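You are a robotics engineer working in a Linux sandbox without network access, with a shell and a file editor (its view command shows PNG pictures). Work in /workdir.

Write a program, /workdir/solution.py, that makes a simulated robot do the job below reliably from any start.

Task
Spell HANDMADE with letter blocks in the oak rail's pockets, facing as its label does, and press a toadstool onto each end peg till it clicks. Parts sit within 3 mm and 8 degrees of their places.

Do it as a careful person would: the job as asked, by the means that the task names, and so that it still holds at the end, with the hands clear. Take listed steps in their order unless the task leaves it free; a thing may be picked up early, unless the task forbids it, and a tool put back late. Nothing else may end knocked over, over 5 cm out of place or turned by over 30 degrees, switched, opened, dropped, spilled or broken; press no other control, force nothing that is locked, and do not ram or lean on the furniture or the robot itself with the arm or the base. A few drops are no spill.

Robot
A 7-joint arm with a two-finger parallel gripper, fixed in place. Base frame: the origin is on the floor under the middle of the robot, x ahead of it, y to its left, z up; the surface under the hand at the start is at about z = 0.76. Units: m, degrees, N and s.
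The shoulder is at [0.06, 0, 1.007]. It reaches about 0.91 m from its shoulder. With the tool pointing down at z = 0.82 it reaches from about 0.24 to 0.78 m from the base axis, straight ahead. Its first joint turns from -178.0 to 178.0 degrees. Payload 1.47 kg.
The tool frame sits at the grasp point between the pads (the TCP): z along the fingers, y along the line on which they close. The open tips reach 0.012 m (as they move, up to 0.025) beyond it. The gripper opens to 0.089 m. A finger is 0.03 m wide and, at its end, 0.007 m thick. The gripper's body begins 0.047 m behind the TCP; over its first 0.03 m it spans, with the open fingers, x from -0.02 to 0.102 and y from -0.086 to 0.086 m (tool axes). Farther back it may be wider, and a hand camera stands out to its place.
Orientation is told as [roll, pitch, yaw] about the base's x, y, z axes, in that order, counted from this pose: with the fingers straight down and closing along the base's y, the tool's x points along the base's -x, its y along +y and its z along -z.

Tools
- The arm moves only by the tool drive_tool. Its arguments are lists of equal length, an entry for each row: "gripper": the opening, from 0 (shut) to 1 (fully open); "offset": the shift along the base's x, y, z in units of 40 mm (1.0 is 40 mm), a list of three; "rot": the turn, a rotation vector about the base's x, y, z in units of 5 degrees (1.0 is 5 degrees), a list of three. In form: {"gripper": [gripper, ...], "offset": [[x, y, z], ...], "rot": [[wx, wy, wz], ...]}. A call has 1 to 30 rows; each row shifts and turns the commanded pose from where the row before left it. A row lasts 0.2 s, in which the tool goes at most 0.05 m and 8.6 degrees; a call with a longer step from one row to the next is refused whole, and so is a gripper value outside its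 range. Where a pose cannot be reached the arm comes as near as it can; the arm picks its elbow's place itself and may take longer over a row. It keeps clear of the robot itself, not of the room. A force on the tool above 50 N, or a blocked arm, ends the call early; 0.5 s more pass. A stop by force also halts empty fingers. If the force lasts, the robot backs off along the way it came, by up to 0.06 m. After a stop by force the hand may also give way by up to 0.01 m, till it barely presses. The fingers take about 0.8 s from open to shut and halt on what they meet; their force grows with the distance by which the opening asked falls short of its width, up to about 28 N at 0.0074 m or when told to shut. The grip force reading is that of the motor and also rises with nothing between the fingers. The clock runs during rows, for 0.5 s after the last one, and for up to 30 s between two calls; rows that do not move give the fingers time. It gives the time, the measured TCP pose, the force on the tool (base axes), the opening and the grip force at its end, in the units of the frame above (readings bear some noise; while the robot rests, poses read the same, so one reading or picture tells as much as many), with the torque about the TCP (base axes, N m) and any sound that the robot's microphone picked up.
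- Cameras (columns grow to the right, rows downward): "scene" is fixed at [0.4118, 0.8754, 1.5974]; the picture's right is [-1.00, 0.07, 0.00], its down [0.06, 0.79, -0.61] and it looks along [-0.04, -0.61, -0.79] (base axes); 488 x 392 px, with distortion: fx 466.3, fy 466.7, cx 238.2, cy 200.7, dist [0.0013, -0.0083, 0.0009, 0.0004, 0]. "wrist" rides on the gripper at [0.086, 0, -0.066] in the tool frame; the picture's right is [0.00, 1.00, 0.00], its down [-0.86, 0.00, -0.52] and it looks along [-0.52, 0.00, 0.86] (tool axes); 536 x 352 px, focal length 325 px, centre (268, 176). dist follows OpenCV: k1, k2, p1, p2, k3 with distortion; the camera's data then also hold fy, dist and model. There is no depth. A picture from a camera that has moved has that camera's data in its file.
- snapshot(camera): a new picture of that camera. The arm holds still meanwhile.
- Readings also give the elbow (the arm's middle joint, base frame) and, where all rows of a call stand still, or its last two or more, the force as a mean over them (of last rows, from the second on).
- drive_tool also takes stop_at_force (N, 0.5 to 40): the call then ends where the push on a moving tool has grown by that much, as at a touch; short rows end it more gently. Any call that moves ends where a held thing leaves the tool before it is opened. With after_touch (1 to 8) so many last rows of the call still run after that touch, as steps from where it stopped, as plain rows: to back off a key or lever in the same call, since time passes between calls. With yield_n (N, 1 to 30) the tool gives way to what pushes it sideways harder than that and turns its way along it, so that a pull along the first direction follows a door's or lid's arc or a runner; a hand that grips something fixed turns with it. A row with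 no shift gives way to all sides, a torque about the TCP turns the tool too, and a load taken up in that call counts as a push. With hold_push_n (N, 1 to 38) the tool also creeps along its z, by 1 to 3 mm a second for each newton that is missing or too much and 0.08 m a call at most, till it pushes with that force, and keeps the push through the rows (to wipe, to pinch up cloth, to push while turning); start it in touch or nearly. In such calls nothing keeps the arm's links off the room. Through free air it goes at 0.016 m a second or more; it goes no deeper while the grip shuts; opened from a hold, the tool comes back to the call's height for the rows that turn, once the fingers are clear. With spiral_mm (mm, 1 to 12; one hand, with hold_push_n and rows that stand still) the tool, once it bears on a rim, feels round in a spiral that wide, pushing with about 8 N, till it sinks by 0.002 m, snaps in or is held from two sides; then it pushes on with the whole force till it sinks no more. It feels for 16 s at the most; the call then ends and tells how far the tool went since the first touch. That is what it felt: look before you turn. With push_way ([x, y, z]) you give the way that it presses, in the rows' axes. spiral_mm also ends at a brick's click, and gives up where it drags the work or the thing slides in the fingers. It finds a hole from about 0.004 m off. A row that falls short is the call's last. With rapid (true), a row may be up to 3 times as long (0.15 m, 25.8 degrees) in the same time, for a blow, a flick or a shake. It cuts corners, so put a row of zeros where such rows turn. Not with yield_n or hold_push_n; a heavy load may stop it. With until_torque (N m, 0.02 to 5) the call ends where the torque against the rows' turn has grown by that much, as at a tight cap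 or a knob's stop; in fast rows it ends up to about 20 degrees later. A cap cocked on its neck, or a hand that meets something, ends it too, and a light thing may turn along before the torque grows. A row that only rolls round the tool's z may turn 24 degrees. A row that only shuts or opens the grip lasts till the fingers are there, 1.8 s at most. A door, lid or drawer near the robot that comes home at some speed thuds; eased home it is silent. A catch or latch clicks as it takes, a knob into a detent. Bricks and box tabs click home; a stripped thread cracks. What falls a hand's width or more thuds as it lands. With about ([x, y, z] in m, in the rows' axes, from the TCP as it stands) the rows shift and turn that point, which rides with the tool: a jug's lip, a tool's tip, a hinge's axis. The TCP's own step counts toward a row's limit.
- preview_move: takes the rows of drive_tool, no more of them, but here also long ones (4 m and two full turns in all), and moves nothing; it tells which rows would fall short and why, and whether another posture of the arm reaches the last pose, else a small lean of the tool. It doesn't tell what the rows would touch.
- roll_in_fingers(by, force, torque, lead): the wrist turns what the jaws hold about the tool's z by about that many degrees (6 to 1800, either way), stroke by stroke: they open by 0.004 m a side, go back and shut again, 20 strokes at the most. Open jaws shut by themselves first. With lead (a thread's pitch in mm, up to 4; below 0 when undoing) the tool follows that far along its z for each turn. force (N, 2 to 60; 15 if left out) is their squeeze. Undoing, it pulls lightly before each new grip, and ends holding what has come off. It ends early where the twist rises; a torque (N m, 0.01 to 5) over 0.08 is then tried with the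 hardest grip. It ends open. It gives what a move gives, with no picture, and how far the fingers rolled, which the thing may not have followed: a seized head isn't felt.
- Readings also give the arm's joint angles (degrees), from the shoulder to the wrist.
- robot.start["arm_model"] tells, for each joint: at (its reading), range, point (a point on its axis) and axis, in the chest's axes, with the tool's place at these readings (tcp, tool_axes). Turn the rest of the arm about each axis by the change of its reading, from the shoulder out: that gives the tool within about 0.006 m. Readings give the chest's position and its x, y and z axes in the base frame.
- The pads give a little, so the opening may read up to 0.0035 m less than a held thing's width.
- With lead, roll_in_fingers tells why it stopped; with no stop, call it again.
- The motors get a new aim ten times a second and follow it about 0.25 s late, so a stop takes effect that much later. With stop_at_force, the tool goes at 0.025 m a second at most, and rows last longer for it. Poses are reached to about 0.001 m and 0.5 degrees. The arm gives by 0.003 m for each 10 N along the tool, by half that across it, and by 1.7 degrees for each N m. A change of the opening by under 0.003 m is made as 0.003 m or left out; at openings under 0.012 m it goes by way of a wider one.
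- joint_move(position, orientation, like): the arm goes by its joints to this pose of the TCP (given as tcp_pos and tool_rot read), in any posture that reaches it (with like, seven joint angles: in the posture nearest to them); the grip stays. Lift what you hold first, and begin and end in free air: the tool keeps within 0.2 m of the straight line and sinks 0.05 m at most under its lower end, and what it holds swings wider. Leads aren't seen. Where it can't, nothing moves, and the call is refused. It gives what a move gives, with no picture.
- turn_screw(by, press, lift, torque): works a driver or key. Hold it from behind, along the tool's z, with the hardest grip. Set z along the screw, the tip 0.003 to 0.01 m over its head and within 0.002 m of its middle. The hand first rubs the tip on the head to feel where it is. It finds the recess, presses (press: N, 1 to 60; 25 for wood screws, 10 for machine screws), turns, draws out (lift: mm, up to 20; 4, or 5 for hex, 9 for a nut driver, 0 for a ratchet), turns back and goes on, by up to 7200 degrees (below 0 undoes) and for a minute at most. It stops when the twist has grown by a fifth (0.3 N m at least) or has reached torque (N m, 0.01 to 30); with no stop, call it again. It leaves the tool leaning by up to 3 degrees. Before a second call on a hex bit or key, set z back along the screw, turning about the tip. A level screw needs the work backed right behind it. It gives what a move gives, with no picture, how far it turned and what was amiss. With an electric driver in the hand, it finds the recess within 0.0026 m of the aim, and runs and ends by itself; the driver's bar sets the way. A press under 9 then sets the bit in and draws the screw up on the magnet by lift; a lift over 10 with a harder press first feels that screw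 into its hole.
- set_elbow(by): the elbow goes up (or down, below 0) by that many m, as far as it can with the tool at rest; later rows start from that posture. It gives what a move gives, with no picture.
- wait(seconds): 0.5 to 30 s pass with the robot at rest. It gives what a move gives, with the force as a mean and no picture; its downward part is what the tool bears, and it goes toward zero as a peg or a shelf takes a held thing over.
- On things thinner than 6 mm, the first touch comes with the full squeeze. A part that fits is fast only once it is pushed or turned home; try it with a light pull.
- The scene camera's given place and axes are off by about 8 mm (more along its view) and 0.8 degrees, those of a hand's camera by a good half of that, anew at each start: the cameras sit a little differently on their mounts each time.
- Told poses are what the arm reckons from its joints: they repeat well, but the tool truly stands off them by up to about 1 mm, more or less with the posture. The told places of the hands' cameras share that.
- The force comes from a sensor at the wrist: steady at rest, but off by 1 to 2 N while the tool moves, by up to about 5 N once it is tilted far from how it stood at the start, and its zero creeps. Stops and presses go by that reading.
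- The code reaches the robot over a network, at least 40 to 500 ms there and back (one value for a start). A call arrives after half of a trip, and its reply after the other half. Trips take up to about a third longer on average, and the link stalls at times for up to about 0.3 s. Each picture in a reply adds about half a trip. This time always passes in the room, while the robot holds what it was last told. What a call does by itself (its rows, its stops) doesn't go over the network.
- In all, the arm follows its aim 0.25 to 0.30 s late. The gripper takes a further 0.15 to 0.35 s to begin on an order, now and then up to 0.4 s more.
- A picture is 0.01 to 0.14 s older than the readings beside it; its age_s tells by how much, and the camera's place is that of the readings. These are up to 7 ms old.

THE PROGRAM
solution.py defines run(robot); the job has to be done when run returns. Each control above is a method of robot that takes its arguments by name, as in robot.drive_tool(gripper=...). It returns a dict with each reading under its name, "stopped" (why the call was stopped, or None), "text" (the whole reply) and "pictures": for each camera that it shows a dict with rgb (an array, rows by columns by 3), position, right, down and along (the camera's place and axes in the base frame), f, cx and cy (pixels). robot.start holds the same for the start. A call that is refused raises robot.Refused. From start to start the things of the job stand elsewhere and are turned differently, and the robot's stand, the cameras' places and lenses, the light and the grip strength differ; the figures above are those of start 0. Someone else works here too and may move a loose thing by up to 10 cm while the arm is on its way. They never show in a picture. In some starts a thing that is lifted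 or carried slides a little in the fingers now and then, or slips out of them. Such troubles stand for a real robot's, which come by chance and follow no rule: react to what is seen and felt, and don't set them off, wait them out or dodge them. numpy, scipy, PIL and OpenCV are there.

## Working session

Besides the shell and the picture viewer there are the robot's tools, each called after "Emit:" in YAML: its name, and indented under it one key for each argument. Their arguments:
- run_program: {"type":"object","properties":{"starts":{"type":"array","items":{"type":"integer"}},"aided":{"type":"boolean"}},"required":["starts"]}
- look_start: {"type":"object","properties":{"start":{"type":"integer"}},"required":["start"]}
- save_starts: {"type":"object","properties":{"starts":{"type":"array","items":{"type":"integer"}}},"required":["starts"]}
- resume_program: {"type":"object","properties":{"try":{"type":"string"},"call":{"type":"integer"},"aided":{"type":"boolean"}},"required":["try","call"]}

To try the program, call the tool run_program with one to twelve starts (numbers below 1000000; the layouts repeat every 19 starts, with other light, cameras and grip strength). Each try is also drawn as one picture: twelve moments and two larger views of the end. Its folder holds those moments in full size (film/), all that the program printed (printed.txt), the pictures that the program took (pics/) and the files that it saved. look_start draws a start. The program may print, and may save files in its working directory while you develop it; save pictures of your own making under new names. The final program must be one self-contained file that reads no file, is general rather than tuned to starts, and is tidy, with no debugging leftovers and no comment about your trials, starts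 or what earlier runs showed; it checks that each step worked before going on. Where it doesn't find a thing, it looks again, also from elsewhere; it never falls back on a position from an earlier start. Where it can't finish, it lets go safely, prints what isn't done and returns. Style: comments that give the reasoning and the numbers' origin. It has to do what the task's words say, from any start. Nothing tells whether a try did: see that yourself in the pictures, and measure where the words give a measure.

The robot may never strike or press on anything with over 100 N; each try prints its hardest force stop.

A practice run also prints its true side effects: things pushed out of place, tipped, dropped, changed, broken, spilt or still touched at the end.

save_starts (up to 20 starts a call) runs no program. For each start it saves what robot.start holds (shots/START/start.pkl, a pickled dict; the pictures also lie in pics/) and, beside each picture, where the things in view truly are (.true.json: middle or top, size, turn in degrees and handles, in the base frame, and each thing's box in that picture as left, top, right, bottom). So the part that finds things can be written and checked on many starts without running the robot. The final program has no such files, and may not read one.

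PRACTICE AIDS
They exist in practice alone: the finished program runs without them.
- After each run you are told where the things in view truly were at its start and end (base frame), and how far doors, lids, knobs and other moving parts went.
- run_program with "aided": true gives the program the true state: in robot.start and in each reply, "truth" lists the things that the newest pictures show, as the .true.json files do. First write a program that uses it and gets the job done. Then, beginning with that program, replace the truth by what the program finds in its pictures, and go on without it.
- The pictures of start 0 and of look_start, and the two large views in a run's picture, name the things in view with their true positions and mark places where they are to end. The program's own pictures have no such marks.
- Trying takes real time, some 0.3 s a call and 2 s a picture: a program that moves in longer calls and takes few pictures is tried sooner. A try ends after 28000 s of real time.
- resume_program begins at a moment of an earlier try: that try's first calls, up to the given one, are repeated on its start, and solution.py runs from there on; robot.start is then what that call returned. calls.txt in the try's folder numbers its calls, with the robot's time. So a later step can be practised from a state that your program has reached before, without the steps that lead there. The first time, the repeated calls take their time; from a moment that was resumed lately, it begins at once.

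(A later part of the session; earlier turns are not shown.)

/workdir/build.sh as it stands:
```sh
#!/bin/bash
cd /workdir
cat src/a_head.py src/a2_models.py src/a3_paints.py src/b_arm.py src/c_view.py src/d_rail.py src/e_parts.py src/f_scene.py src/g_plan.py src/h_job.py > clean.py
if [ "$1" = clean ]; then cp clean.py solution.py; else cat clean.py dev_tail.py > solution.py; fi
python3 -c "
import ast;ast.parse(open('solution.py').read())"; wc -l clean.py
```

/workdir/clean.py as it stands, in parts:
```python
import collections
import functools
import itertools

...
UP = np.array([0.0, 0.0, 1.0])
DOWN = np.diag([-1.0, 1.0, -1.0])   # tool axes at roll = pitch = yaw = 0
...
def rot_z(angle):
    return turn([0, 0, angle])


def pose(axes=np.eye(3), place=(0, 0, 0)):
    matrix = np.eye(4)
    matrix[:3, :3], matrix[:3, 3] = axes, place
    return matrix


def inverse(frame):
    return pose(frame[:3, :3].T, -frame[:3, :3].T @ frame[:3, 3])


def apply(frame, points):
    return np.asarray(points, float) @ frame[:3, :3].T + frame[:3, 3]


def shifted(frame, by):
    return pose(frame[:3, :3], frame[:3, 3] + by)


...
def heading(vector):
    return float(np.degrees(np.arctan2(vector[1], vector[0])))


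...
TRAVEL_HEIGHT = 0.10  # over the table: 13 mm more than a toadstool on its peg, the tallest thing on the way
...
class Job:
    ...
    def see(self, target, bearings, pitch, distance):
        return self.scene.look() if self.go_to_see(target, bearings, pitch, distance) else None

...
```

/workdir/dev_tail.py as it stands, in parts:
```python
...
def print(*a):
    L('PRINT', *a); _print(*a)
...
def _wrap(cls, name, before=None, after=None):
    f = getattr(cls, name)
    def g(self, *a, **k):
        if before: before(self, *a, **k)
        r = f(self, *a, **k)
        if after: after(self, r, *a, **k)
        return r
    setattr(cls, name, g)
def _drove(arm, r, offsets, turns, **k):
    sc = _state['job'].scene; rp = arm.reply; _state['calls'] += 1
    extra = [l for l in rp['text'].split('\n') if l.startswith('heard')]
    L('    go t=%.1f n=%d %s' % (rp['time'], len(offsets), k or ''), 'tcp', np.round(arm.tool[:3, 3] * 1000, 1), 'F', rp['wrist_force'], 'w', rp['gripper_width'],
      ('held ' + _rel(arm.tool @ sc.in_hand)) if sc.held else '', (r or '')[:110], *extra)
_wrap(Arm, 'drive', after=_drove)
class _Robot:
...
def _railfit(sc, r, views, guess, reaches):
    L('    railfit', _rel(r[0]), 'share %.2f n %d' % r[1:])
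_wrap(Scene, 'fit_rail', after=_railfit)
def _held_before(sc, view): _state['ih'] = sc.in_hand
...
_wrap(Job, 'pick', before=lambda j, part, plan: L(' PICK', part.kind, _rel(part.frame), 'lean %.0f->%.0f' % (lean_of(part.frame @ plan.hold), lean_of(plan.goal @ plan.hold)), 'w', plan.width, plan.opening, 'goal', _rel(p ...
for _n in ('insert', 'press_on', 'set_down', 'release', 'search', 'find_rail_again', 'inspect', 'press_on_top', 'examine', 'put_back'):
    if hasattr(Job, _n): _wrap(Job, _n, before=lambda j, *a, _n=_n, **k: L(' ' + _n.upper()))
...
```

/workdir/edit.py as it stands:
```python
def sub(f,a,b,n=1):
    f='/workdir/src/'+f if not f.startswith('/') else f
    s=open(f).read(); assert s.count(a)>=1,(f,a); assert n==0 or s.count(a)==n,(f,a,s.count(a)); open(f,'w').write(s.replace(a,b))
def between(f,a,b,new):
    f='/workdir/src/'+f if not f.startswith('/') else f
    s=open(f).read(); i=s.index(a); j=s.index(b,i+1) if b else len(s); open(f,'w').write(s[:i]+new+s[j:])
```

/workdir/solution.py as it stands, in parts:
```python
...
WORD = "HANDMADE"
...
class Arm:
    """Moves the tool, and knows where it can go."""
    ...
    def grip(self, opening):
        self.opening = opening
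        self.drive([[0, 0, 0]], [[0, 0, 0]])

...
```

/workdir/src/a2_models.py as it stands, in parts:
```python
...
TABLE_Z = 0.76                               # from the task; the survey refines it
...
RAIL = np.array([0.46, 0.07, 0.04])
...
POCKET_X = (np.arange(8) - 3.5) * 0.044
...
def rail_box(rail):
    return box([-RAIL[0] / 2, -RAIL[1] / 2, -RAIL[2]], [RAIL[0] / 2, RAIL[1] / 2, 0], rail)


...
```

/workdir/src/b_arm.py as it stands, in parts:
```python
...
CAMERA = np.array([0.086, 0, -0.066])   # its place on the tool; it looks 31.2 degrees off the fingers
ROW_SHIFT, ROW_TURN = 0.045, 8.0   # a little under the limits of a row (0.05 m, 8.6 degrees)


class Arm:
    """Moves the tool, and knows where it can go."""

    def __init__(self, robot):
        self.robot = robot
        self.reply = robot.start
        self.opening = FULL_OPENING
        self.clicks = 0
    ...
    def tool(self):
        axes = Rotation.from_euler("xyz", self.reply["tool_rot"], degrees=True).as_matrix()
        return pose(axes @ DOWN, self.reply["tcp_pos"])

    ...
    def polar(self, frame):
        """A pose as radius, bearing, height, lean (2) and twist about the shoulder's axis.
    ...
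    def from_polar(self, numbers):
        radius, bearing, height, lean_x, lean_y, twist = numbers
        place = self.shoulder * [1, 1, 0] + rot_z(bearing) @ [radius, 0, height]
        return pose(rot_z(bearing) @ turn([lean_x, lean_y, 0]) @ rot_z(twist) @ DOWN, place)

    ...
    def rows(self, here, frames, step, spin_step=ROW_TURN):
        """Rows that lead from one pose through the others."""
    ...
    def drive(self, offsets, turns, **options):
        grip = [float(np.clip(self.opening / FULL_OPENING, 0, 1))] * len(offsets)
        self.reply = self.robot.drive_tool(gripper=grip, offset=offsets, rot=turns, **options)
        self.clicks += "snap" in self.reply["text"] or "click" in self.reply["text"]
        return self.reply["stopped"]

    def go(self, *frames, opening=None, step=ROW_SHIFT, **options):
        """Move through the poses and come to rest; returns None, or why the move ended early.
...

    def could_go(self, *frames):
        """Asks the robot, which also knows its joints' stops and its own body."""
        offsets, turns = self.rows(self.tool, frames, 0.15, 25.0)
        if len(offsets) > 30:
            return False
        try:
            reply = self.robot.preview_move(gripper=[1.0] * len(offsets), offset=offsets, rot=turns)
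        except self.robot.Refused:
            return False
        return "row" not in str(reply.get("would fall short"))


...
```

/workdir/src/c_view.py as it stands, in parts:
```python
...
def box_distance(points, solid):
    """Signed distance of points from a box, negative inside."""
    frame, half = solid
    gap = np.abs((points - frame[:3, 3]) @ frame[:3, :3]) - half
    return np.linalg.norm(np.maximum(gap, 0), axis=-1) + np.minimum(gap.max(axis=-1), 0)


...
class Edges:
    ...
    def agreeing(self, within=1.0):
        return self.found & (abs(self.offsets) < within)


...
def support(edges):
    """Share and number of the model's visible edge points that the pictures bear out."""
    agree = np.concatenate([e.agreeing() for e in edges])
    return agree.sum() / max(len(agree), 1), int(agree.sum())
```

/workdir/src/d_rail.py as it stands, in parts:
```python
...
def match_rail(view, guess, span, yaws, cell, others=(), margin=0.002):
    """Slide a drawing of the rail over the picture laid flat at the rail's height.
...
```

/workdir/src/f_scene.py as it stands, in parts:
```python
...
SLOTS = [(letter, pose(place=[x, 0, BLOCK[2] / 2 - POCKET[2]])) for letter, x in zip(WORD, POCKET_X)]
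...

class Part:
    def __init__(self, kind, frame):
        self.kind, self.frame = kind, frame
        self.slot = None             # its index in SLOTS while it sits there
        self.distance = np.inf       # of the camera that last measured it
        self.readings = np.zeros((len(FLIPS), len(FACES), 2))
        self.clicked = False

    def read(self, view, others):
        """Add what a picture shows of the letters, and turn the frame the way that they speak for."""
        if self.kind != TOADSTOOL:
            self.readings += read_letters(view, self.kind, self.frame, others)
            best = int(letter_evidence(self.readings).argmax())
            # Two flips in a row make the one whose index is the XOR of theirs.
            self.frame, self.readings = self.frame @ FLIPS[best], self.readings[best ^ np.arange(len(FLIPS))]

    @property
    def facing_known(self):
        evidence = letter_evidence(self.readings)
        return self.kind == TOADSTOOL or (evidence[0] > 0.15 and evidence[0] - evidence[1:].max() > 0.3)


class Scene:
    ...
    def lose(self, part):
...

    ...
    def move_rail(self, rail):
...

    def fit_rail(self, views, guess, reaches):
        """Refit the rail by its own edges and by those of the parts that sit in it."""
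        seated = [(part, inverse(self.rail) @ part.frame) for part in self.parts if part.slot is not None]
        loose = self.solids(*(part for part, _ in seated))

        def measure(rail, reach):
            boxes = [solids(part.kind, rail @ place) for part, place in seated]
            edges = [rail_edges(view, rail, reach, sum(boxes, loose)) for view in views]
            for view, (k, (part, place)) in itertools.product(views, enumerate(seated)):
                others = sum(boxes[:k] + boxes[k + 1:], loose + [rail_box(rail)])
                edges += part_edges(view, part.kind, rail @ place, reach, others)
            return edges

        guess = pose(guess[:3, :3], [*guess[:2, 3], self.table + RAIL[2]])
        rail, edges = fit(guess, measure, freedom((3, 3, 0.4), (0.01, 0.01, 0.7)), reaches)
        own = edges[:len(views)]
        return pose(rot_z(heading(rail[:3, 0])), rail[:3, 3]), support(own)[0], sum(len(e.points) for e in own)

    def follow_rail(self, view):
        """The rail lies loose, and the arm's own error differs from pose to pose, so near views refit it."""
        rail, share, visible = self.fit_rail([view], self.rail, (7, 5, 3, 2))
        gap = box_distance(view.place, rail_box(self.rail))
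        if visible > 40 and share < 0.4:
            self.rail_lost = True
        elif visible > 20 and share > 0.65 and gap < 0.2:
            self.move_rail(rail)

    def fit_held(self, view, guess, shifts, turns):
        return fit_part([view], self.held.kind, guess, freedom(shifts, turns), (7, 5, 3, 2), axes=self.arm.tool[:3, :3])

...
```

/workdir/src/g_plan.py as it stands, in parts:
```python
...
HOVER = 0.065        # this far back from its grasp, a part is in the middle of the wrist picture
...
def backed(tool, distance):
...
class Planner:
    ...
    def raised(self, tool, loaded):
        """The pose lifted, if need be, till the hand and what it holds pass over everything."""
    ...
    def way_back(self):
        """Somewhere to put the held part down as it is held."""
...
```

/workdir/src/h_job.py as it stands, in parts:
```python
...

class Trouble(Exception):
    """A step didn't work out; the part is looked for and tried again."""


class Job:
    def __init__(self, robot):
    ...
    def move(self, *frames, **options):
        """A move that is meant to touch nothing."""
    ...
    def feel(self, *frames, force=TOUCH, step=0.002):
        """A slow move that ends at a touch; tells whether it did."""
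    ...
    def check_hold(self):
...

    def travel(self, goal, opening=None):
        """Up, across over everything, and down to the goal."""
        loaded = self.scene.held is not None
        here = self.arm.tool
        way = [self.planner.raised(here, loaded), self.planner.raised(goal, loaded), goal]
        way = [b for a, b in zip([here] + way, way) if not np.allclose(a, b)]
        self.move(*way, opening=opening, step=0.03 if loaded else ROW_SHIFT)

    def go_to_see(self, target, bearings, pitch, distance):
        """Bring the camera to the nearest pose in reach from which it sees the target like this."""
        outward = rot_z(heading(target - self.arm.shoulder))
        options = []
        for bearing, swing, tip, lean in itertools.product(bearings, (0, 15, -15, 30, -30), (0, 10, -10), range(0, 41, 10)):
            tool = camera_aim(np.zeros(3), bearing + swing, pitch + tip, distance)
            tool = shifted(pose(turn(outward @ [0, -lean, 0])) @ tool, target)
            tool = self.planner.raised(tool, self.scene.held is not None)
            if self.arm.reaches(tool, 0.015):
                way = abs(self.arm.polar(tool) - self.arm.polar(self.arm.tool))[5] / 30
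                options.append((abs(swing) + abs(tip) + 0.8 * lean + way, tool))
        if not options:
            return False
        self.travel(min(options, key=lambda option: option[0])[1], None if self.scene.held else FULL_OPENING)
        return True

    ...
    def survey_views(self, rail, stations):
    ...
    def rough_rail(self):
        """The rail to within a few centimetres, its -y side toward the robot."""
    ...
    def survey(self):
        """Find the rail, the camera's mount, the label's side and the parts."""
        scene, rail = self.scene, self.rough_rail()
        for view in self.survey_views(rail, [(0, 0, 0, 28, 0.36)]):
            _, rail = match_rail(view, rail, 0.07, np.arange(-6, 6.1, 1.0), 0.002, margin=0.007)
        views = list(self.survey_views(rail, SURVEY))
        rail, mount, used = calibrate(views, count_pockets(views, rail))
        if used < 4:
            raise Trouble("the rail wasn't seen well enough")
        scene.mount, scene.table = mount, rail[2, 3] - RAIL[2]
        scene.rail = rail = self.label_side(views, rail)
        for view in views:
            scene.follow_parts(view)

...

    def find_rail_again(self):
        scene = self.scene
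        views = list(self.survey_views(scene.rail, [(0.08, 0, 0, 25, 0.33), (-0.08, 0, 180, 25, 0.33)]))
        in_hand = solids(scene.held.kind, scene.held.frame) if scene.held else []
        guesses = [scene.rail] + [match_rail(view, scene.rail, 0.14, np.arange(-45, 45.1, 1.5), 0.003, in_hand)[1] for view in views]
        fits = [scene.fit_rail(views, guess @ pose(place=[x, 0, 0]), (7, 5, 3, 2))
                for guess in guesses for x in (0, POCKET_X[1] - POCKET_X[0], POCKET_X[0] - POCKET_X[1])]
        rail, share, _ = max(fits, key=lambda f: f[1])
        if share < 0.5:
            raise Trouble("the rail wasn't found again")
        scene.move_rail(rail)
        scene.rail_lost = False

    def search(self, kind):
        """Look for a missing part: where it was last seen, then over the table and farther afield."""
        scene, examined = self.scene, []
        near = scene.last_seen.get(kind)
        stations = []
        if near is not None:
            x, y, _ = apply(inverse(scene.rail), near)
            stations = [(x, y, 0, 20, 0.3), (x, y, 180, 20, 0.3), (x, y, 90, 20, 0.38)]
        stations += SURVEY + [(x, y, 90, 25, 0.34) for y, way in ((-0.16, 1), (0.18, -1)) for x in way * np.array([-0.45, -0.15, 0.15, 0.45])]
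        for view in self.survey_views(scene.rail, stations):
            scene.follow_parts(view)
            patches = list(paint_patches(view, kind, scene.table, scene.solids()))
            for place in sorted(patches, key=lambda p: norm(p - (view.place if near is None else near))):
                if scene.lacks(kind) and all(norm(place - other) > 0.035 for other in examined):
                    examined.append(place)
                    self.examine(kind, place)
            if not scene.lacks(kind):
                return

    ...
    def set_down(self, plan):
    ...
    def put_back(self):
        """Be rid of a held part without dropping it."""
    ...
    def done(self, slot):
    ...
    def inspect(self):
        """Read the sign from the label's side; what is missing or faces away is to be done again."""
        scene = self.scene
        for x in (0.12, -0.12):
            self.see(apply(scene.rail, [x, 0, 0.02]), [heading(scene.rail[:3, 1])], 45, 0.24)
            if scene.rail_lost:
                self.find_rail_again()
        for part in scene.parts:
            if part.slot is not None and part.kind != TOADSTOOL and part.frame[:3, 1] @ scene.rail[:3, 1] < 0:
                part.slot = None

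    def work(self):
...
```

```bash
cd /workdir && cat > t16.py <<'E'
import re,glob,sys,numpy as np,collections
np.set_printoptions(suppress=True,precision=2,linewidth=200)
D=collections.defaultdict(list)
for f in sorted(sum([glob.glob('runs/%s*/log.txt'%p) for p in sys.argv[1:]],[])):
    if '011_start25' in f or '011_start37' in f: continue
    ctx='';k=0
    for l in open(f):
        m=re.match(r' ?(PICK|INSERT|PRESS_ON|RELEASE|INSPECT|FILL|FIND_RAIL_AGAIN|SEARCH|SET_DOWN)',l)
        if m: ctx=m.group(1);k=0
        m=re.match(r'\s+PIC (\d+)',l)
        if m: pic=int(m.group(1))
        m=re.match(r'\s+railfit \[(.*?)\]\[(.*?)\] share (\S+) n (\d+)',l)
        if m:
            k+=1;s=np.array(m.group(1).split(),float);t=np.array(m.group(2).split(),float)
            end=max(np.hypot(s[0],s[1]+e*np.radians(t[2])) for e in(-230,230))
            D[ctx+str(min(k,3))].append((float(m.group(3)),int(m.group(4)),end,f.split('/')[1],pic))
for c,v in sorted(D.items()):
    a=np.array([x[:3] for x in v]);b=a[a[:,1]>20]
    print(c,len(a),'n pct',np.percentile(a[:,1],[0,5,50]),'share',np.percentile(b[:,0],[0,5,50]) if len(b) else '','end',np.percentile(b[:,2],[50,95,100]) if len(b) else '')
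    if not c.startswith('FIND'):
        print('    odd',[x[:2]+(round(x[2],1),)+x[3:] for x in v if x[1]>20 and (x[0]<0.8 or x[2]>3)][:12])
E
python3 t16.py 010 011
```

```text
FILL1 17 n pct [ 0.  0. 37.] share [0.86 0.89 0.96] end [1.22 2.09 2.32]
    odd []
FIND_RAIL_AGAIN1 1 n pct [198. 198. 198.] share [0.93 0.93 0.93] end [17.04 17.04 17.04]
FIND_RAIL_AGAIN2 1 n pct [178. 178. 178.] share [0.92 0.92 0.92] end [48.19 48.19 48.19]
FIND_RAIL_AGAIN3 9 n pct [ 88.   93.6 198. ] share [0.3  0.3  0.76] end [40.96 85.35 88.59]
INSERT1 112 n pct [ 65.  71. 104.] share [0.23 0.89 0.98] end [0.9  2.19 6.81]
    odd [(0.23, 105, np.float64(2.3), '011_start23', 40), (1.0, 109, np.float64(5.8), '011_start23', 53), (0.95, 109, np.float64(4.9), '011_start28', 20), (1.0, 107, np.float64(6.8), '011_start35', 37)]
INSERT2 111 n pct [44. 51. 81.] share [0.43 0.81 0.97] end [0.58 1.4  2.05]
    odd [(0.69, 45, np.float64(0.8), '010_start3', 51), (0.71, 87, np.float64(0.8), '010_start5', 38), (0.69, 49, np.float64(0.4), '011_start21', 32), (0.79, 58, np.float64(0.7), '011_start26', 41), (0.43, 53, np.float64(0.7), '011_start28', 52)]
INSERT3 3 n pct [51.  51.5 56. ] share [0.86 0.87 0.99] end [0.7  1.16 1.21]
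    odd []
INSPECT1 14 n pct [85.   86.95 93.  ] share [0.66 0.67 0.85] end [1.54 2.63 2.81]
    odd [(0.66, 111, np.float64(1.6), '010_start15', 64), (0.78, 113, np.float64(1.4), '010_start5', 66), (0.68, 112, np.float64(1.9), '011_start28', 64), (0.77, 91, np.float64(1.8), '011_start29', 64)]
INSPECT2 14 n pct [76.   80.55 85.  ] share [0.66 0.74 0.98] end [1.38 2.37 2.65]
    odd [(0.66, 91, np.float64(1.2), '010_start3', 64), (0.79, 76, np.float64(0.6), '011_start35', 82)]
PICK1 149 n pct [ 0.  0. 35.] share [0.43 0.72 0.97] end [ 1.3   5.3  17.64]
    odd [(0.94, 51, np.float64(3.0), '010_start1', 29), (0.72, 60, np.float64(3.1), '010_start5', 55), (0.71, 41, np.float64(17.6), '011_start23', 38), (0.95, 56, np.float64(5.9), '011_start23', 51), (0.46, 46, np.float64(16.5), '011_start26', 61), (0.91, 46, np.float64(5.0), '011_start28', 18), (0.74, 84, np.float64(1.7), '011_start28', 29), (0.96, 24, np.float64(3.4), '011_start29', 44), (0.68, 133, np.float64(1.0), '011_start31', 28), (0.76, 146, np.float64(1.7), '011_start33', 29), (0.81, 21, np.float64(4.3), '011_start33', 34), (0.43, 63, np.float64(8.0), '011_start33', 50)]
PRESS_ON1 28 n pct [25.  45.8 55. ] share [0.92 0.93 0.99] end [1.29 2.55 3.12]
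    odd [(0.98, 55, np.float64(3.1), '011_start21', 56)]
PRESS_ON2 28 n pct [22.   27.05 31.  ] share [0.84 0.87 0.98] end [0.76 2.65 3.61]
    odd [(1.0, 32, np.float64(3.6), '011_start23', 66)]
PRESS_ON3 2 n pct [30.   30.05 30.5 ] share [1. 1. 1.] end [0.39 0.56 0.58]
    odd []
RELEASE1 142 n pct [ 0. 72. 98.] share [0.59 0.85 0.96] end [0.81 2.31 3.95]
    odd [(0.59, 91, np.float64(0.8), '010_start1', 54), (0.63, 63, np.float64(3.8), '010_start3', 52), (0.78, 109, np.float64(2.2), '010_start5', 54), (0.99, 108, np.float64(3.4), '011_start23', 67), (0.97, 88, np.float64(4.0), '011_start26', 60), (0.74, 94, np.float64(0.9), '011_start28', 48), (0.7, 70, np.float64(1.2), '011_start28', 53), (0.62, 72, np.float64(1.8), '011_start29', 53)]
SEARCH1 5 n pct [ 0.   2.2 23. ] share [0.78 0.8  0.95] end [0.76 0.78 0.78]
    odd [(0.78, 23, np.float64(0.8), '011_start35', 48)]
SEARCH2 3 n pct [19.  19.9 28. ] share [0.98 0.98 0.99] end [0.47 0.62 0.63]
    odd []
SET_DOWN1 2 n pct [ 0.    3.85 38.5 ] share [1. 1. 1.] end [3.05 3.05 3.05]
    odd [(1.0, 77, np.float64(3.0), '011_start30', 16)]
SET_DOWN2 2 n pct [0.   0.65 6.5 ] share  end 
    odd []
```

```bash
cd /workdir && cat edit.py && cat > p1.py <<'E'
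from edit import *
sub('b_arm','''ROW_SHIFT, ROW_TURN = 0.045, 8.0   # a little under the limits of a row (0.05 m, 8.6 degrees)
''','''ROW_SHIFT, ROW_TURN = 0.045, 8.0   # a little under the limits of a row (0.05 m, 8.6 degrees)


class Trouble(Exception):
    """A step didn't work out; the part is looked for and tried again."""


class FellShort(Trouble):
    """The arm couldn't follow its rows."""
''')
sub('b_arm','''        return self.reply["stopped"]

''','''        if "out of reach" in self.reply["text"]:
            raise FellShort("the arm couldn't go all the way")
        return self.reply["stopped"]

''')
sub('b_arm','''    def could_go(self''','''    def straighten(self):
        """Take the posture that `polar` and `slack` reckon with: elbow up, last joint half way between its stops."""
        bearing = self.polar(self.tool)[1]
        goal = self.from_polar([0.42, bearing, TABLE_Z + 0.32, 0, 0, -180])
        angles = Rotation.from_matrix(goal[:3, :3] @ DOWN).as_euler("xyz", degrees=True)
        self.reply = self.robot.joint_move(position=goal[:3, 3].tolist(), orientation=angles.tolist(),
                                           like=[float(bearing), -11, 0, 110, 0, 81, 0])

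    def could_go(self''')
sub('h_job','''class Trouble(Exception):
    """A step didn't work out; the part is looked for and tried again."""


''','')
between('h_job','    def travel(self','    def go_to_see(','''    def straighten(self):
        """A move by the joints may sag by 0.05 m, so it starts from that much higher than a travel."""
        rise = self.scene.table + TRAVEL_HEIGHT + 0.11 - self.arm.tool[2, 3]
        if rise > 0:
            with contextlib.suppress(FellShort):
                self.move(shifted(self.arm.tool, UP * rise), step=0.03)
        self.arm.straighten()
        self.check_hold()

    def travel(self, goal, opening=None):
        """Up, across over everything, and down to the goal; from the plain posture if it won't go from this one."""
        def across():
            here, loaded = self.arm.tool, self.scene.held is not None
            way = [self.planner.raised(here, loaded), self.planner.raised(goal, loaded), goal]
            way = [b for a, b in zip([here] + way, way) if not np.allclose(a, b)]
            self.move(*way, opening=opening, step=0.03 if loaded else ROW_SHIFT)

        try:
            across()
        except FellShort:
            self.straighten()
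            across()

''')
sub('a_head','import collections\n','import collections\nimport contextlib\n')
sub('h_job','''        scene, rail = self.scene, self.rough_rail()
''','''        self.straighten()
        scene, rail = self.scene, self.rough_rail()
''')
sub('f_scene','''        own = edges[:len(views)]
        return pose(rot_z(heading(rail[:3, 0])), rail[:3, 3]), support(own)[0], sum(len(e.points) for e in own)
''','''        own = edges[:len(views)]
        return RailFit(pose(rot_z(heading(rail[:3, 0])), rail[:3, 3]), support(own)[0], sum(len(e.points) for e in own),
                       sum(3 * e.agreeing().sum() - 2 * len(e.points) for e in edges))
''')
sub('f_scene','''class Part:''','''# share, visible: of the rail's own edge points; worth: all points that agree, less twice those that don't.
RailFit = collections.namedtuple("RailFit", "frame share visible worth")


class Part:''')
between('f_scene','        rail, share, visible = self.fit_rail([view]','    def fit_held(','''        rail, share, visible, _ = self.fit_rail([view], self.rail, (7, 5, 3, 2))
        near = box_distance(view.place, rail_box(self.rail)) < 0.2
        # A short piece of the rail tells its place just there, which is of use only with the hand over it.
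        overhead = (abs(apply(inverse(self.rail), self.arm.tool[:3, 3])[:2]) < RAIL[:2] / 2 + 0.02).all()
        if visible > 40 and share < 0.4:
            self.rail_lost = True
        elif near and share > 0.65 and visible > (20 if overhead else 70):
            self.move_rail(rail)

''')
between('h_job','    def find_rail_again(','    def search(','''    def find_rail_again(self):
        """Pockets look all alike, so the views take in both ends, on the side that the fingers don't hide."""
        scene, pitch = self.scene, POCKET_X[1] - POCKET_X[0]
        views = list(self.survey_views(scene.rail, [(0.16, 0, 180, 25, 0.36), (0, -0.04, -90, 25, 0.38),
                                                    (-0.16, 0, 0, 25, 0.36)]))
        guesses = [scene.rail] + [match_rail(view, scene.rail, 0.14, np.arange(-45, 45.1, 1.5), 0.003)[1]
                                  for view in views]
        fits = [scene.fit_rail(views, guess @ pose(place=[x, 0, 0]), (7, 5, 3, 2))
                for guess in guesses for x in (0, pitch, -pitch)]
        best = max(fits, key=lambda fitted: fitted.worth)
        if best.share < 0.6:
            raise Trouble("the rail wasn't found again")
        scene.move_rail(best.frame)
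        scene.rail_lost = False

''')
sub('h_job','''        for x in (0.12, -0.12):
            self.see(''','''        for x in (0.16, 0, -0.16):
            self.see(''')
E
python3 p1.py; cat src/c_view.py
```

```text
def sub(f,a,b,n=1):
    f='/workdir/src/'+f if not f.startswith('/') else f
    s=open(f).read(); assert s.count(a)>=1,(f,a); assert n==0 or s.count(a)==n,(f,a,s.count(a)); open(f,'w').write(s.replace(a,b))
def between(f,a,b,new):
    f='/workdir/src/'+f if not f.startswith('/') else f
    s=open(f).read(); i=s.index(a); j=s.index(b,i+1) if b else len(s); open(f,'w').write(s[:i]+new+s[j:])
# ---------------------------------------------------------------- pictures

CLOTH = np.array([1.165, 1.0, 0.47])   # the cloth's colour over its green; serves as white balance


def ramp(values, zero, one):
    return np.clip((values - zero) / (one - zero), 0, 1)


def box_distance(points, solid):
    """Signed distance of points from a box, negative inside."""
    frame, half = solid
    gap = np.abs((points - frame[:3, 3]) @ frame[:3, :3]) - half
    return np.linalg.norm(np.maximum(gap, 0), axis=-1) + np.minimum(gap.max(axis=-1), 0)


class View:
    """One picture with its camera's pose, and the fingers that stand in it."""

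    def __init__(self, picture, mount=np.eye(4), fingers=()):
        u, _, vt = np.linalg.svd(np.array([picture[key] for key in ("right", "down", "along")]).T)
        self.told = pose(u @ vt, picture["position"])
        self.frame = self.told @ mount
        self.fingers = list(fingers)
        self.focal = picture["f"]
        self.matrix = np.array([[self.focal, 0, picture["cx"]],
                                [0, picture.get("fy", self.focal), picture["cy"]], [0, 0, 1]])
        rgb = np.asarray(picture["rgb"], np.float32) / 255
        if picture.get("dist") is not None:
            rgb = cv2.undistort(rgb, self.matrix, np.asarray(picture["dist"], float))
        self.size = np.array(rgb.shape[1::-1])
        # The lens blurs in linear light, so only there does an edge's steepest point stay put.
        self.light = cv2.GaussianBlur(rgb ** 2.2, (0, 0), 0.7)
        self.rgb = cv2.GaussianBlur(rgb, (0, 0), 0.6)
        hue, saturation, value = cv2.split(cv2.cvtColor(self.rgb, cv2.COLOR_RGB2HSV))
        cloth = (abs(hue - 50) < 14) & (saturation > 0.4) & (value > 0.25) & (value < 0.97)
        if cloth.sum() > 2000:
            seen = np.median(self.rgb[cloth], axis=0)
            self.rgb *= np.clip(CLOTH * seen[1] / seen, 0.85, 1.15).astype(np.float32)
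        self.hsv = cv2.cvtColor(self.rgb, cv2.COLOR_RGB2HSV)
        # White ink on any of the paints stands out in the weakest colour channel.
        self.ink = np.log(self.rgb.min(axis=2) + 0.06)
        self.masks = {}

    @property
    def place(self):
        return self.frame[:3, 3]

    def project(self, points):
        rays = ((points - self.place) @ self.frame[:3, :3]) @ self.matrix.T
        return rays[..., :2] / np.maximum(rays[..., 2:], 1e-3)

    def rays(self, pixels):
        pixels = np.asarray(pixels, float)
        flat = np.concatenate([pixels, np.ones_like(pixels[..., :1])], axis=-1)
        return unit(flat @ np.linalg.inv(self.matrix).T @ self.frame[:3, :3].T)

    def on_level(self, pixels, height):
        rays = self.rays(pixels)
        return self.place + rays * (height - self.place[2]) / np.minimum(rays[..., 2:], -0.05)

    @staticmethod
    def sample(image, pixels):
        flat = np.clip(pixels, -10, 2000).astype(np.float32).reshape(-1, pixels.shape[-2], 2)
        values = cv2.remap(image, flat, None, cv2.INTER_LINEAR, borderMode=cv2.BORDER_REPLICATE)
        return values.reshape(pixels.shape[:-1] + image.shape[2:])

    def shows(self, points, others=(), border=3.0, margin=0.0012):
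        """Which points lie in the picture and are not hidden by a finger or one of the other boxes."""
        pixels = self.project(points)
        shown = ((pixels > border) & (pixels < self.size - 1 - border)).all(axis=-1)
        shown &= (points - self.place) @ self.frame[:3, 2] > 0.03
        for frame, half in self.fingers + list(others):
            start = (self.place - frame[:3, 3]) @ frame[:3, :3]
            way = (points - self.place) @ frame[:3, :3] + 1e-12
            low, high = (-half - margin - start) / way, (half + margin - start) / way
            enter, leave = np.minimum(low, high).max(axis=-1), np.maximum(low, high).min(axis=-1)
            shown &= ~((enter < leave) & (enter < 1) & (leave > 0))
        return shown

    def uncovered(self, others=(), margin=0.002):
        """The pixels that neither a finger nor one of the other boxes takes up."""
        mask = np.ones(self.size[::-1], np.float32)
        for frame, half in self.fingers + list(others):
            corners = apply(frame, CORNERS * (half + margin))
            if ((corners - self.place) @ self.frame[:3, 2]).min() > 0.005:
                cv2.fillConvexPoly(mask, cv2.convexHull(self.project(corners).astype(np.int32)), 0)
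        return mask

    def flatten(self, image, plane, span, cell):
        """The image laid onto the xy plane of a frame, over +-span; columns run along x, rows along y."""
        count = np.round(np.asarray(span) / cell).astype(int)
        local = inverse(self.frame) @ plane @ pose(place=[*(-count * cell), 0])
        warp = self.matrix @ np.column_stack([local[:3, 0] * cell, local[:3, 1] * cell, local[:3, 3]])
        return cv2.warpPerspective(image, warp, tuple(2 * count + 1), flags=cv2.INTER_LINEAR | cv2.WARP_INVERSE_MAP)

    def paint(self, name):
        """How much each pixel looks like one of the PAINTS, from 0 to 1."""
        if name not in self.masks:
            (hue_from, hue_to, soft), (pale, full), (dark, bright) = PAINTS[name]
            hue, saturation, value = cv2.split(self.hsv)
            off = abs((hue - (hue_from + hue_to) / 2 + 180) % 360 - 180) - (hue_to - hue_from) / 2
            self.masks[name] = (ramp(off, soft, 0) * ramp(saturation, pale, full)
                                * ramp(value, dark, bright)).astype(np.float32)
        return self.masks[name]


class Edges:
    """Where a picture shows the edges of a model.

    Each model point comes with the outward normal of the plane through its edge and the
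    camera. `offsets` is how many pixels further out the edge was seen, and `gradients` how
    many pixels the point goes outward per metre that it moves."""

    def __init__(self, view, points, normals, reach, inside=None, darker=None):
        self.points = points
        self.painted = inside is not None
        across = (normals @ view.frame[:3, :3])[:, :2]
        depth = (points - view.place) @ view.frame[:3, 2]
        self.gradients = normals * (view.focal / depth / np.linalg.norm(across, axis=1))[:, None]
        self.offsets, self.found = np.zeros(len(points)), np.zeros(len(points), bool)
        if not len(points):
            return
        steps = np.arange(-reach - 2, reach + 2.01, 0.5)
        pixels = view.project(points)[:, None] + steps[:, None] * unit(across)[:, None]
        colours = view.sample(view.rgb, pixels)
        change = colours[:, 5:-3] - colours[:, 3:-5]
        strength = np.linalg.norm(change, axis=2)
        if darker is not None:
            strength[darker] *= change[darker].sum(axis=2) > 0
        appeal = np.sqrt(strength) * np.exp(-0.3 * (steps[4:-4] / reach) ** 2)
        if inside is not None:
            paint = view.sample(inside, pixels)
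            appeal *= (0.2 + paint[:, :-8]) * (1.3 - paint[:, 8:])
        rows, best = np.arange(len(points)), appeal.argmax(axis=1)
        # Within a pixel of that choice, the steepest point in linear light is the edge.
        light = view.sample(view.light, pixels)
        level = np.sqrt(light[rows, best + 2] + light[rows, best + 6] + 0.01)
        slope = np.linalg.norm((light[:, 2:] - light[:, :-2]) / level[:, None], axis=2)
        near = best[:, None] + np.arange(1, 6)
        peak = near[rows, slope[rows[:, None], near].argmax(axis=1)]
        before, at, after = (slope[rows, peak + k] for k in (-1, 0, 1))
        bend = np.minimum(before - 2 * at + after, -1e-9)
        self.offsets = steps[peak + 1] + 0.5 * np.clip(0.5 * (before - after) / bend, -1, 1)
        self.found = (strength[rows, best] > 0.018) & (at >= before) & (at >= after)

    def by_motion(self, centre, axes):
        """Pixels per shift (m) and turn (radians) of the model about a centre, in the given axes."""
        return np.hstack([self.gradients @ axes, np.cross(self.points - centre, self.gradients) @ axes])

    def agreeing(self, within=1.0):
        return self.found & (abs(self.offsets) < within)


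def solve(rows, offsets, state, sigma, tolerance):
    """The step that best explains the offsets, with outliers weighed down and a prior on state + step.

    An edge point counts as good to 0.5 px: neighbours share their errors."""
    step = np.zeros(len(state))
    for scale in (3, 2, 1, 1):
        weights = 4 / (1 + ((offsets - rows @ step) / (scale * tolerance)) ** 2)
        scaled = rows * sigma
        normal = scaled.T @ (scaled * weights[:, None]) + np.eye(len(state))
        step = sigma * np.linalg.solve(normal, scaled.T @ (weights * offsets) - state / sigma)
    return step


def moved(frame, step, axes):
    return pose(turn(np.degrees(axes @ step[3:])) @ frame[:3, :3], frame[:3, 3] + axes @ step[:3])


def freedom(shifts, turns):
    """How far a fit may go from its first guess: millimetres and degrees."""
    return np.r_[np.array(shifts) / 1000, np.radians(turns)]


def fit(frame, measure, sigma, reaches, axes=np.eye(3)):
    """Move a frame until its model's edges lie on those seen; also gives the edges of the result.

    Shade on eased edges makes a painted outline look up to a pixel too narrow or too wide all
    round. That is solved for as a seventh unknown, lest it be taken for a change of distance."""
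    state = np.zeros(7)
    for reach in reaches:
        edges = measure(frame, reach)
        rows = np.concatenate([np.c_[e.by_motion(frame[:3, 3], axes), np.full(len(e.points), e.painted)][e.found]
                               for e in edges])
        offsets = np.concatenate([e.offsets[e.found] for e in edges]) - rows[:, 6] * state[6]
        step = solve(rows, offsets, state, np.r_[sigma, 0.3], max(0.4, reach / 5))
        frame, state = moved(frame, step[:6], axes), state + step
    edges = measure(frame, 2)
    for e in edges:
        e.offsets -= e.painted * np.clip(state[6], -0.6, 0.6)
    return frame, edges


def support(edges):
    """Share and number of the model's visible edge points that the pictures bear out."""
    agree = np.concatenate([e.agreeing() for e in edges])
    return agree.sum() / max(len(agree), 1), int(agree.sum())

Traceback (most recent call last):
  File "/workdir/p1.py", line 2, in <module>
    sub('b_arm','''ROW_SHIFT, ROW_TURN = 0.045, 8.0   # a little under the limits of a row (0.05 m, 8.6 degrees)
    ~~~^^^^^^^^^^^^^^^^^^^^^^^^^^^^^^^^^^^^^^^^^^^^^^^^^^^^^^^^^^^^^^^^^^^^^^^^^^^^^^^^^^^^^^^^^^^^^^^^^^^^^^^^^
  File "/workdir/edit.py", line 3, in sub
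    s=open(f).read(); assert s.count(a)>=1,(f,a); assert n==0 or s.count(a)==n,(f,a,s.count(a)); open(f,'w').write(s.replace(a,b))
      ~~~~^^^
FileNotFoundError: [Errno 2] No such file or directory: '/workdir/src/b_arm'
```

```bash
cd /workdir && sed -i "s#f='/workdir/src/'+f if#f='/workdir/src/'+f.replace('.py','')+'.py' if#" edit.py && cat >> p1.py <<'E'
sub('h_job','''        guesses = [scene.rail] + [match_rail(view, scene.rail, 0.14, np.arange(-45, 45.1, 1.5), 0.003)[1]
''','''        in_hand = solids(scene.held.kind, scene.held.frame) if scene.held else []
        guesses = [scene.rail] + [match_rail(view, scene.rail, 0.14, np.arange(-45, 45.1, 1.5), 0.003, in_hand)[1]
''')
sub('b_arm','''class FellShort(Trouble):''','''class Stuck(Trouble):
    """Trying again at once wouldn't help; it may once other parts are out of the way."""


class FellShort(Trouble):''')
sub('h_job','raise Trouble("none was found")','raise Stuck("none was found")')
sub('h_job','raise Trouble("no grasp was found")','raise Stuck("no grasp was found")')
between('h_job','    def work(self)',None,'''    def work(self):
        for _ in range(ROUNDS):
            if self.scene.rail is None:
                self.attempt("rail", self.survey)
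        if self.scene.rail is None:
            return
        # The word comes first; the second pass adds the pegs.
        for slots in (range(len(WORD)), range(len(SLOTS))):
            for _ in range(ROUNDS):
                for slot in slots:
                    for _ in range(TRIES):
                        if self.done(slot) or not self.attempt(SLOTS[slot][0], self.fill, slot):
                            break
                self.attempt("sign", self.inspect)
                if all(map(self.done, slots)):
                    break

    def attempt(self, what, step, *arguments):
        """Runs a step and leaves the hand empty; tells whether another try is worth while."""
        try:
            step(*arguments)
        except (Trouble, self.robot.Refused) as trouble:
            print(f"{what}: {trouble}")
            self.put_back()
            return not isinstance(trouble, Stuck)
        return True

    def finish(self):
        self.put_back()
        with contextlib.suppress(Trouble):
            self.move(self.planner.raised(self.arm.tool, True))
        left = [f"{kind} (place {slot + 1})" for slot, (kind, _) in enumerate(SLOTS) if not self.done(slot)]
        print("Not done: " + ", ".join(left) if left else "HANDMADE is spelt and both toadstools have clicked home.")


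def run(robot):
    job = Job(robot)
    try:
        job.work()
    finally:
        job.finish()
''')
sub('h_job','''TRIES = 7 ''','''ROUNDS = 3           # over all places, each ending with a look at the sign
TRIES = 7 ''')
between('h_job','    def put_back(self)','    # ------------------------------------------------------------ the whole','''    def put_back(self):
        """Be rid of a held part without dropping it: on a free spot or, failing that, right below."""
        scene = self.scene
        for _ in range(3):
            with contextlib.suppress(Trouble, self.robot.Refused):
                plan = scene.held and self.planner.way_back()
                if plan:
                    self.set_down(plan)
        if scene.held:
            with contextlib.suppress(Trouble):
                self.feel(shifted(self.arm.tool, UP * (scene.table - self.arm.tool[2, 3])), step=0.004)
        if scene.held:
            scene.let_go()
            self.arm.grip(self.arm.width + 0.013)
            with contextlib.suppress(Trouble):
                self.move(backed(self.arm.tool, HOVER), step=0.015)

''')
sub('h_job','''            scene.held.frame = self.arm.tool @ scene.in_hand
            scene.lose(scene.held)
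            scene.held = None
''','''            scene.let_go()
''')
sub('f_scene','''    def solids(self, *without):''','''    def let_go(self):
        """The held part has left the fingers, and has to be looked for."""
        self.held.frame = self.arm.tool @ self.in_hand
        self.lose(self.held)
        self.held = None

    def solids(self, *without):''')
E
python3 p1.py && python3 - <<'E'
from edit import *
sub('/workdir/dev_tail.py',"'share %.2f n %d' % r[1:])\n_wrap(Scene, 'fit_rail'","'share %.2f n %d worth %d' % r[1:])\n_wrap(Scene, 'fit_rail'")
sub('/workdir/dev_tail.py',"if l.startswith('heard')]","if l.startswith(('heard', 'out of'))]")
sub('/workdir/dev_tail.py',"'w', rp['gripper_width'],","'w', rp['gripper_width'], 'J', np.round(rp['joint angles'])[[2, 4, 6]].astype(int),")
sub('/workdir/dev_tail.py',"_wrap(Arm, 'drive', after=_drove)","""_drive = Arm.drive
def _drive2(arm, offsets, turns, **k):
    r = 'RAISED'
    try:
        r = _drive(arm, offsets, turns, **k); return r
    finally: _drove(arm, r, offsets, turns, **k)
Arm.drive = _drive2""")
sub('/workdir/dev_tail.py',"'examine', 'put_back')","'examine', 'put_back', 'straighten', 'restore')")
E
./build.sh && python3 -c "import ast;ast.parse(open('solution.py').read())"
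```

```text
1786 clean.py
```

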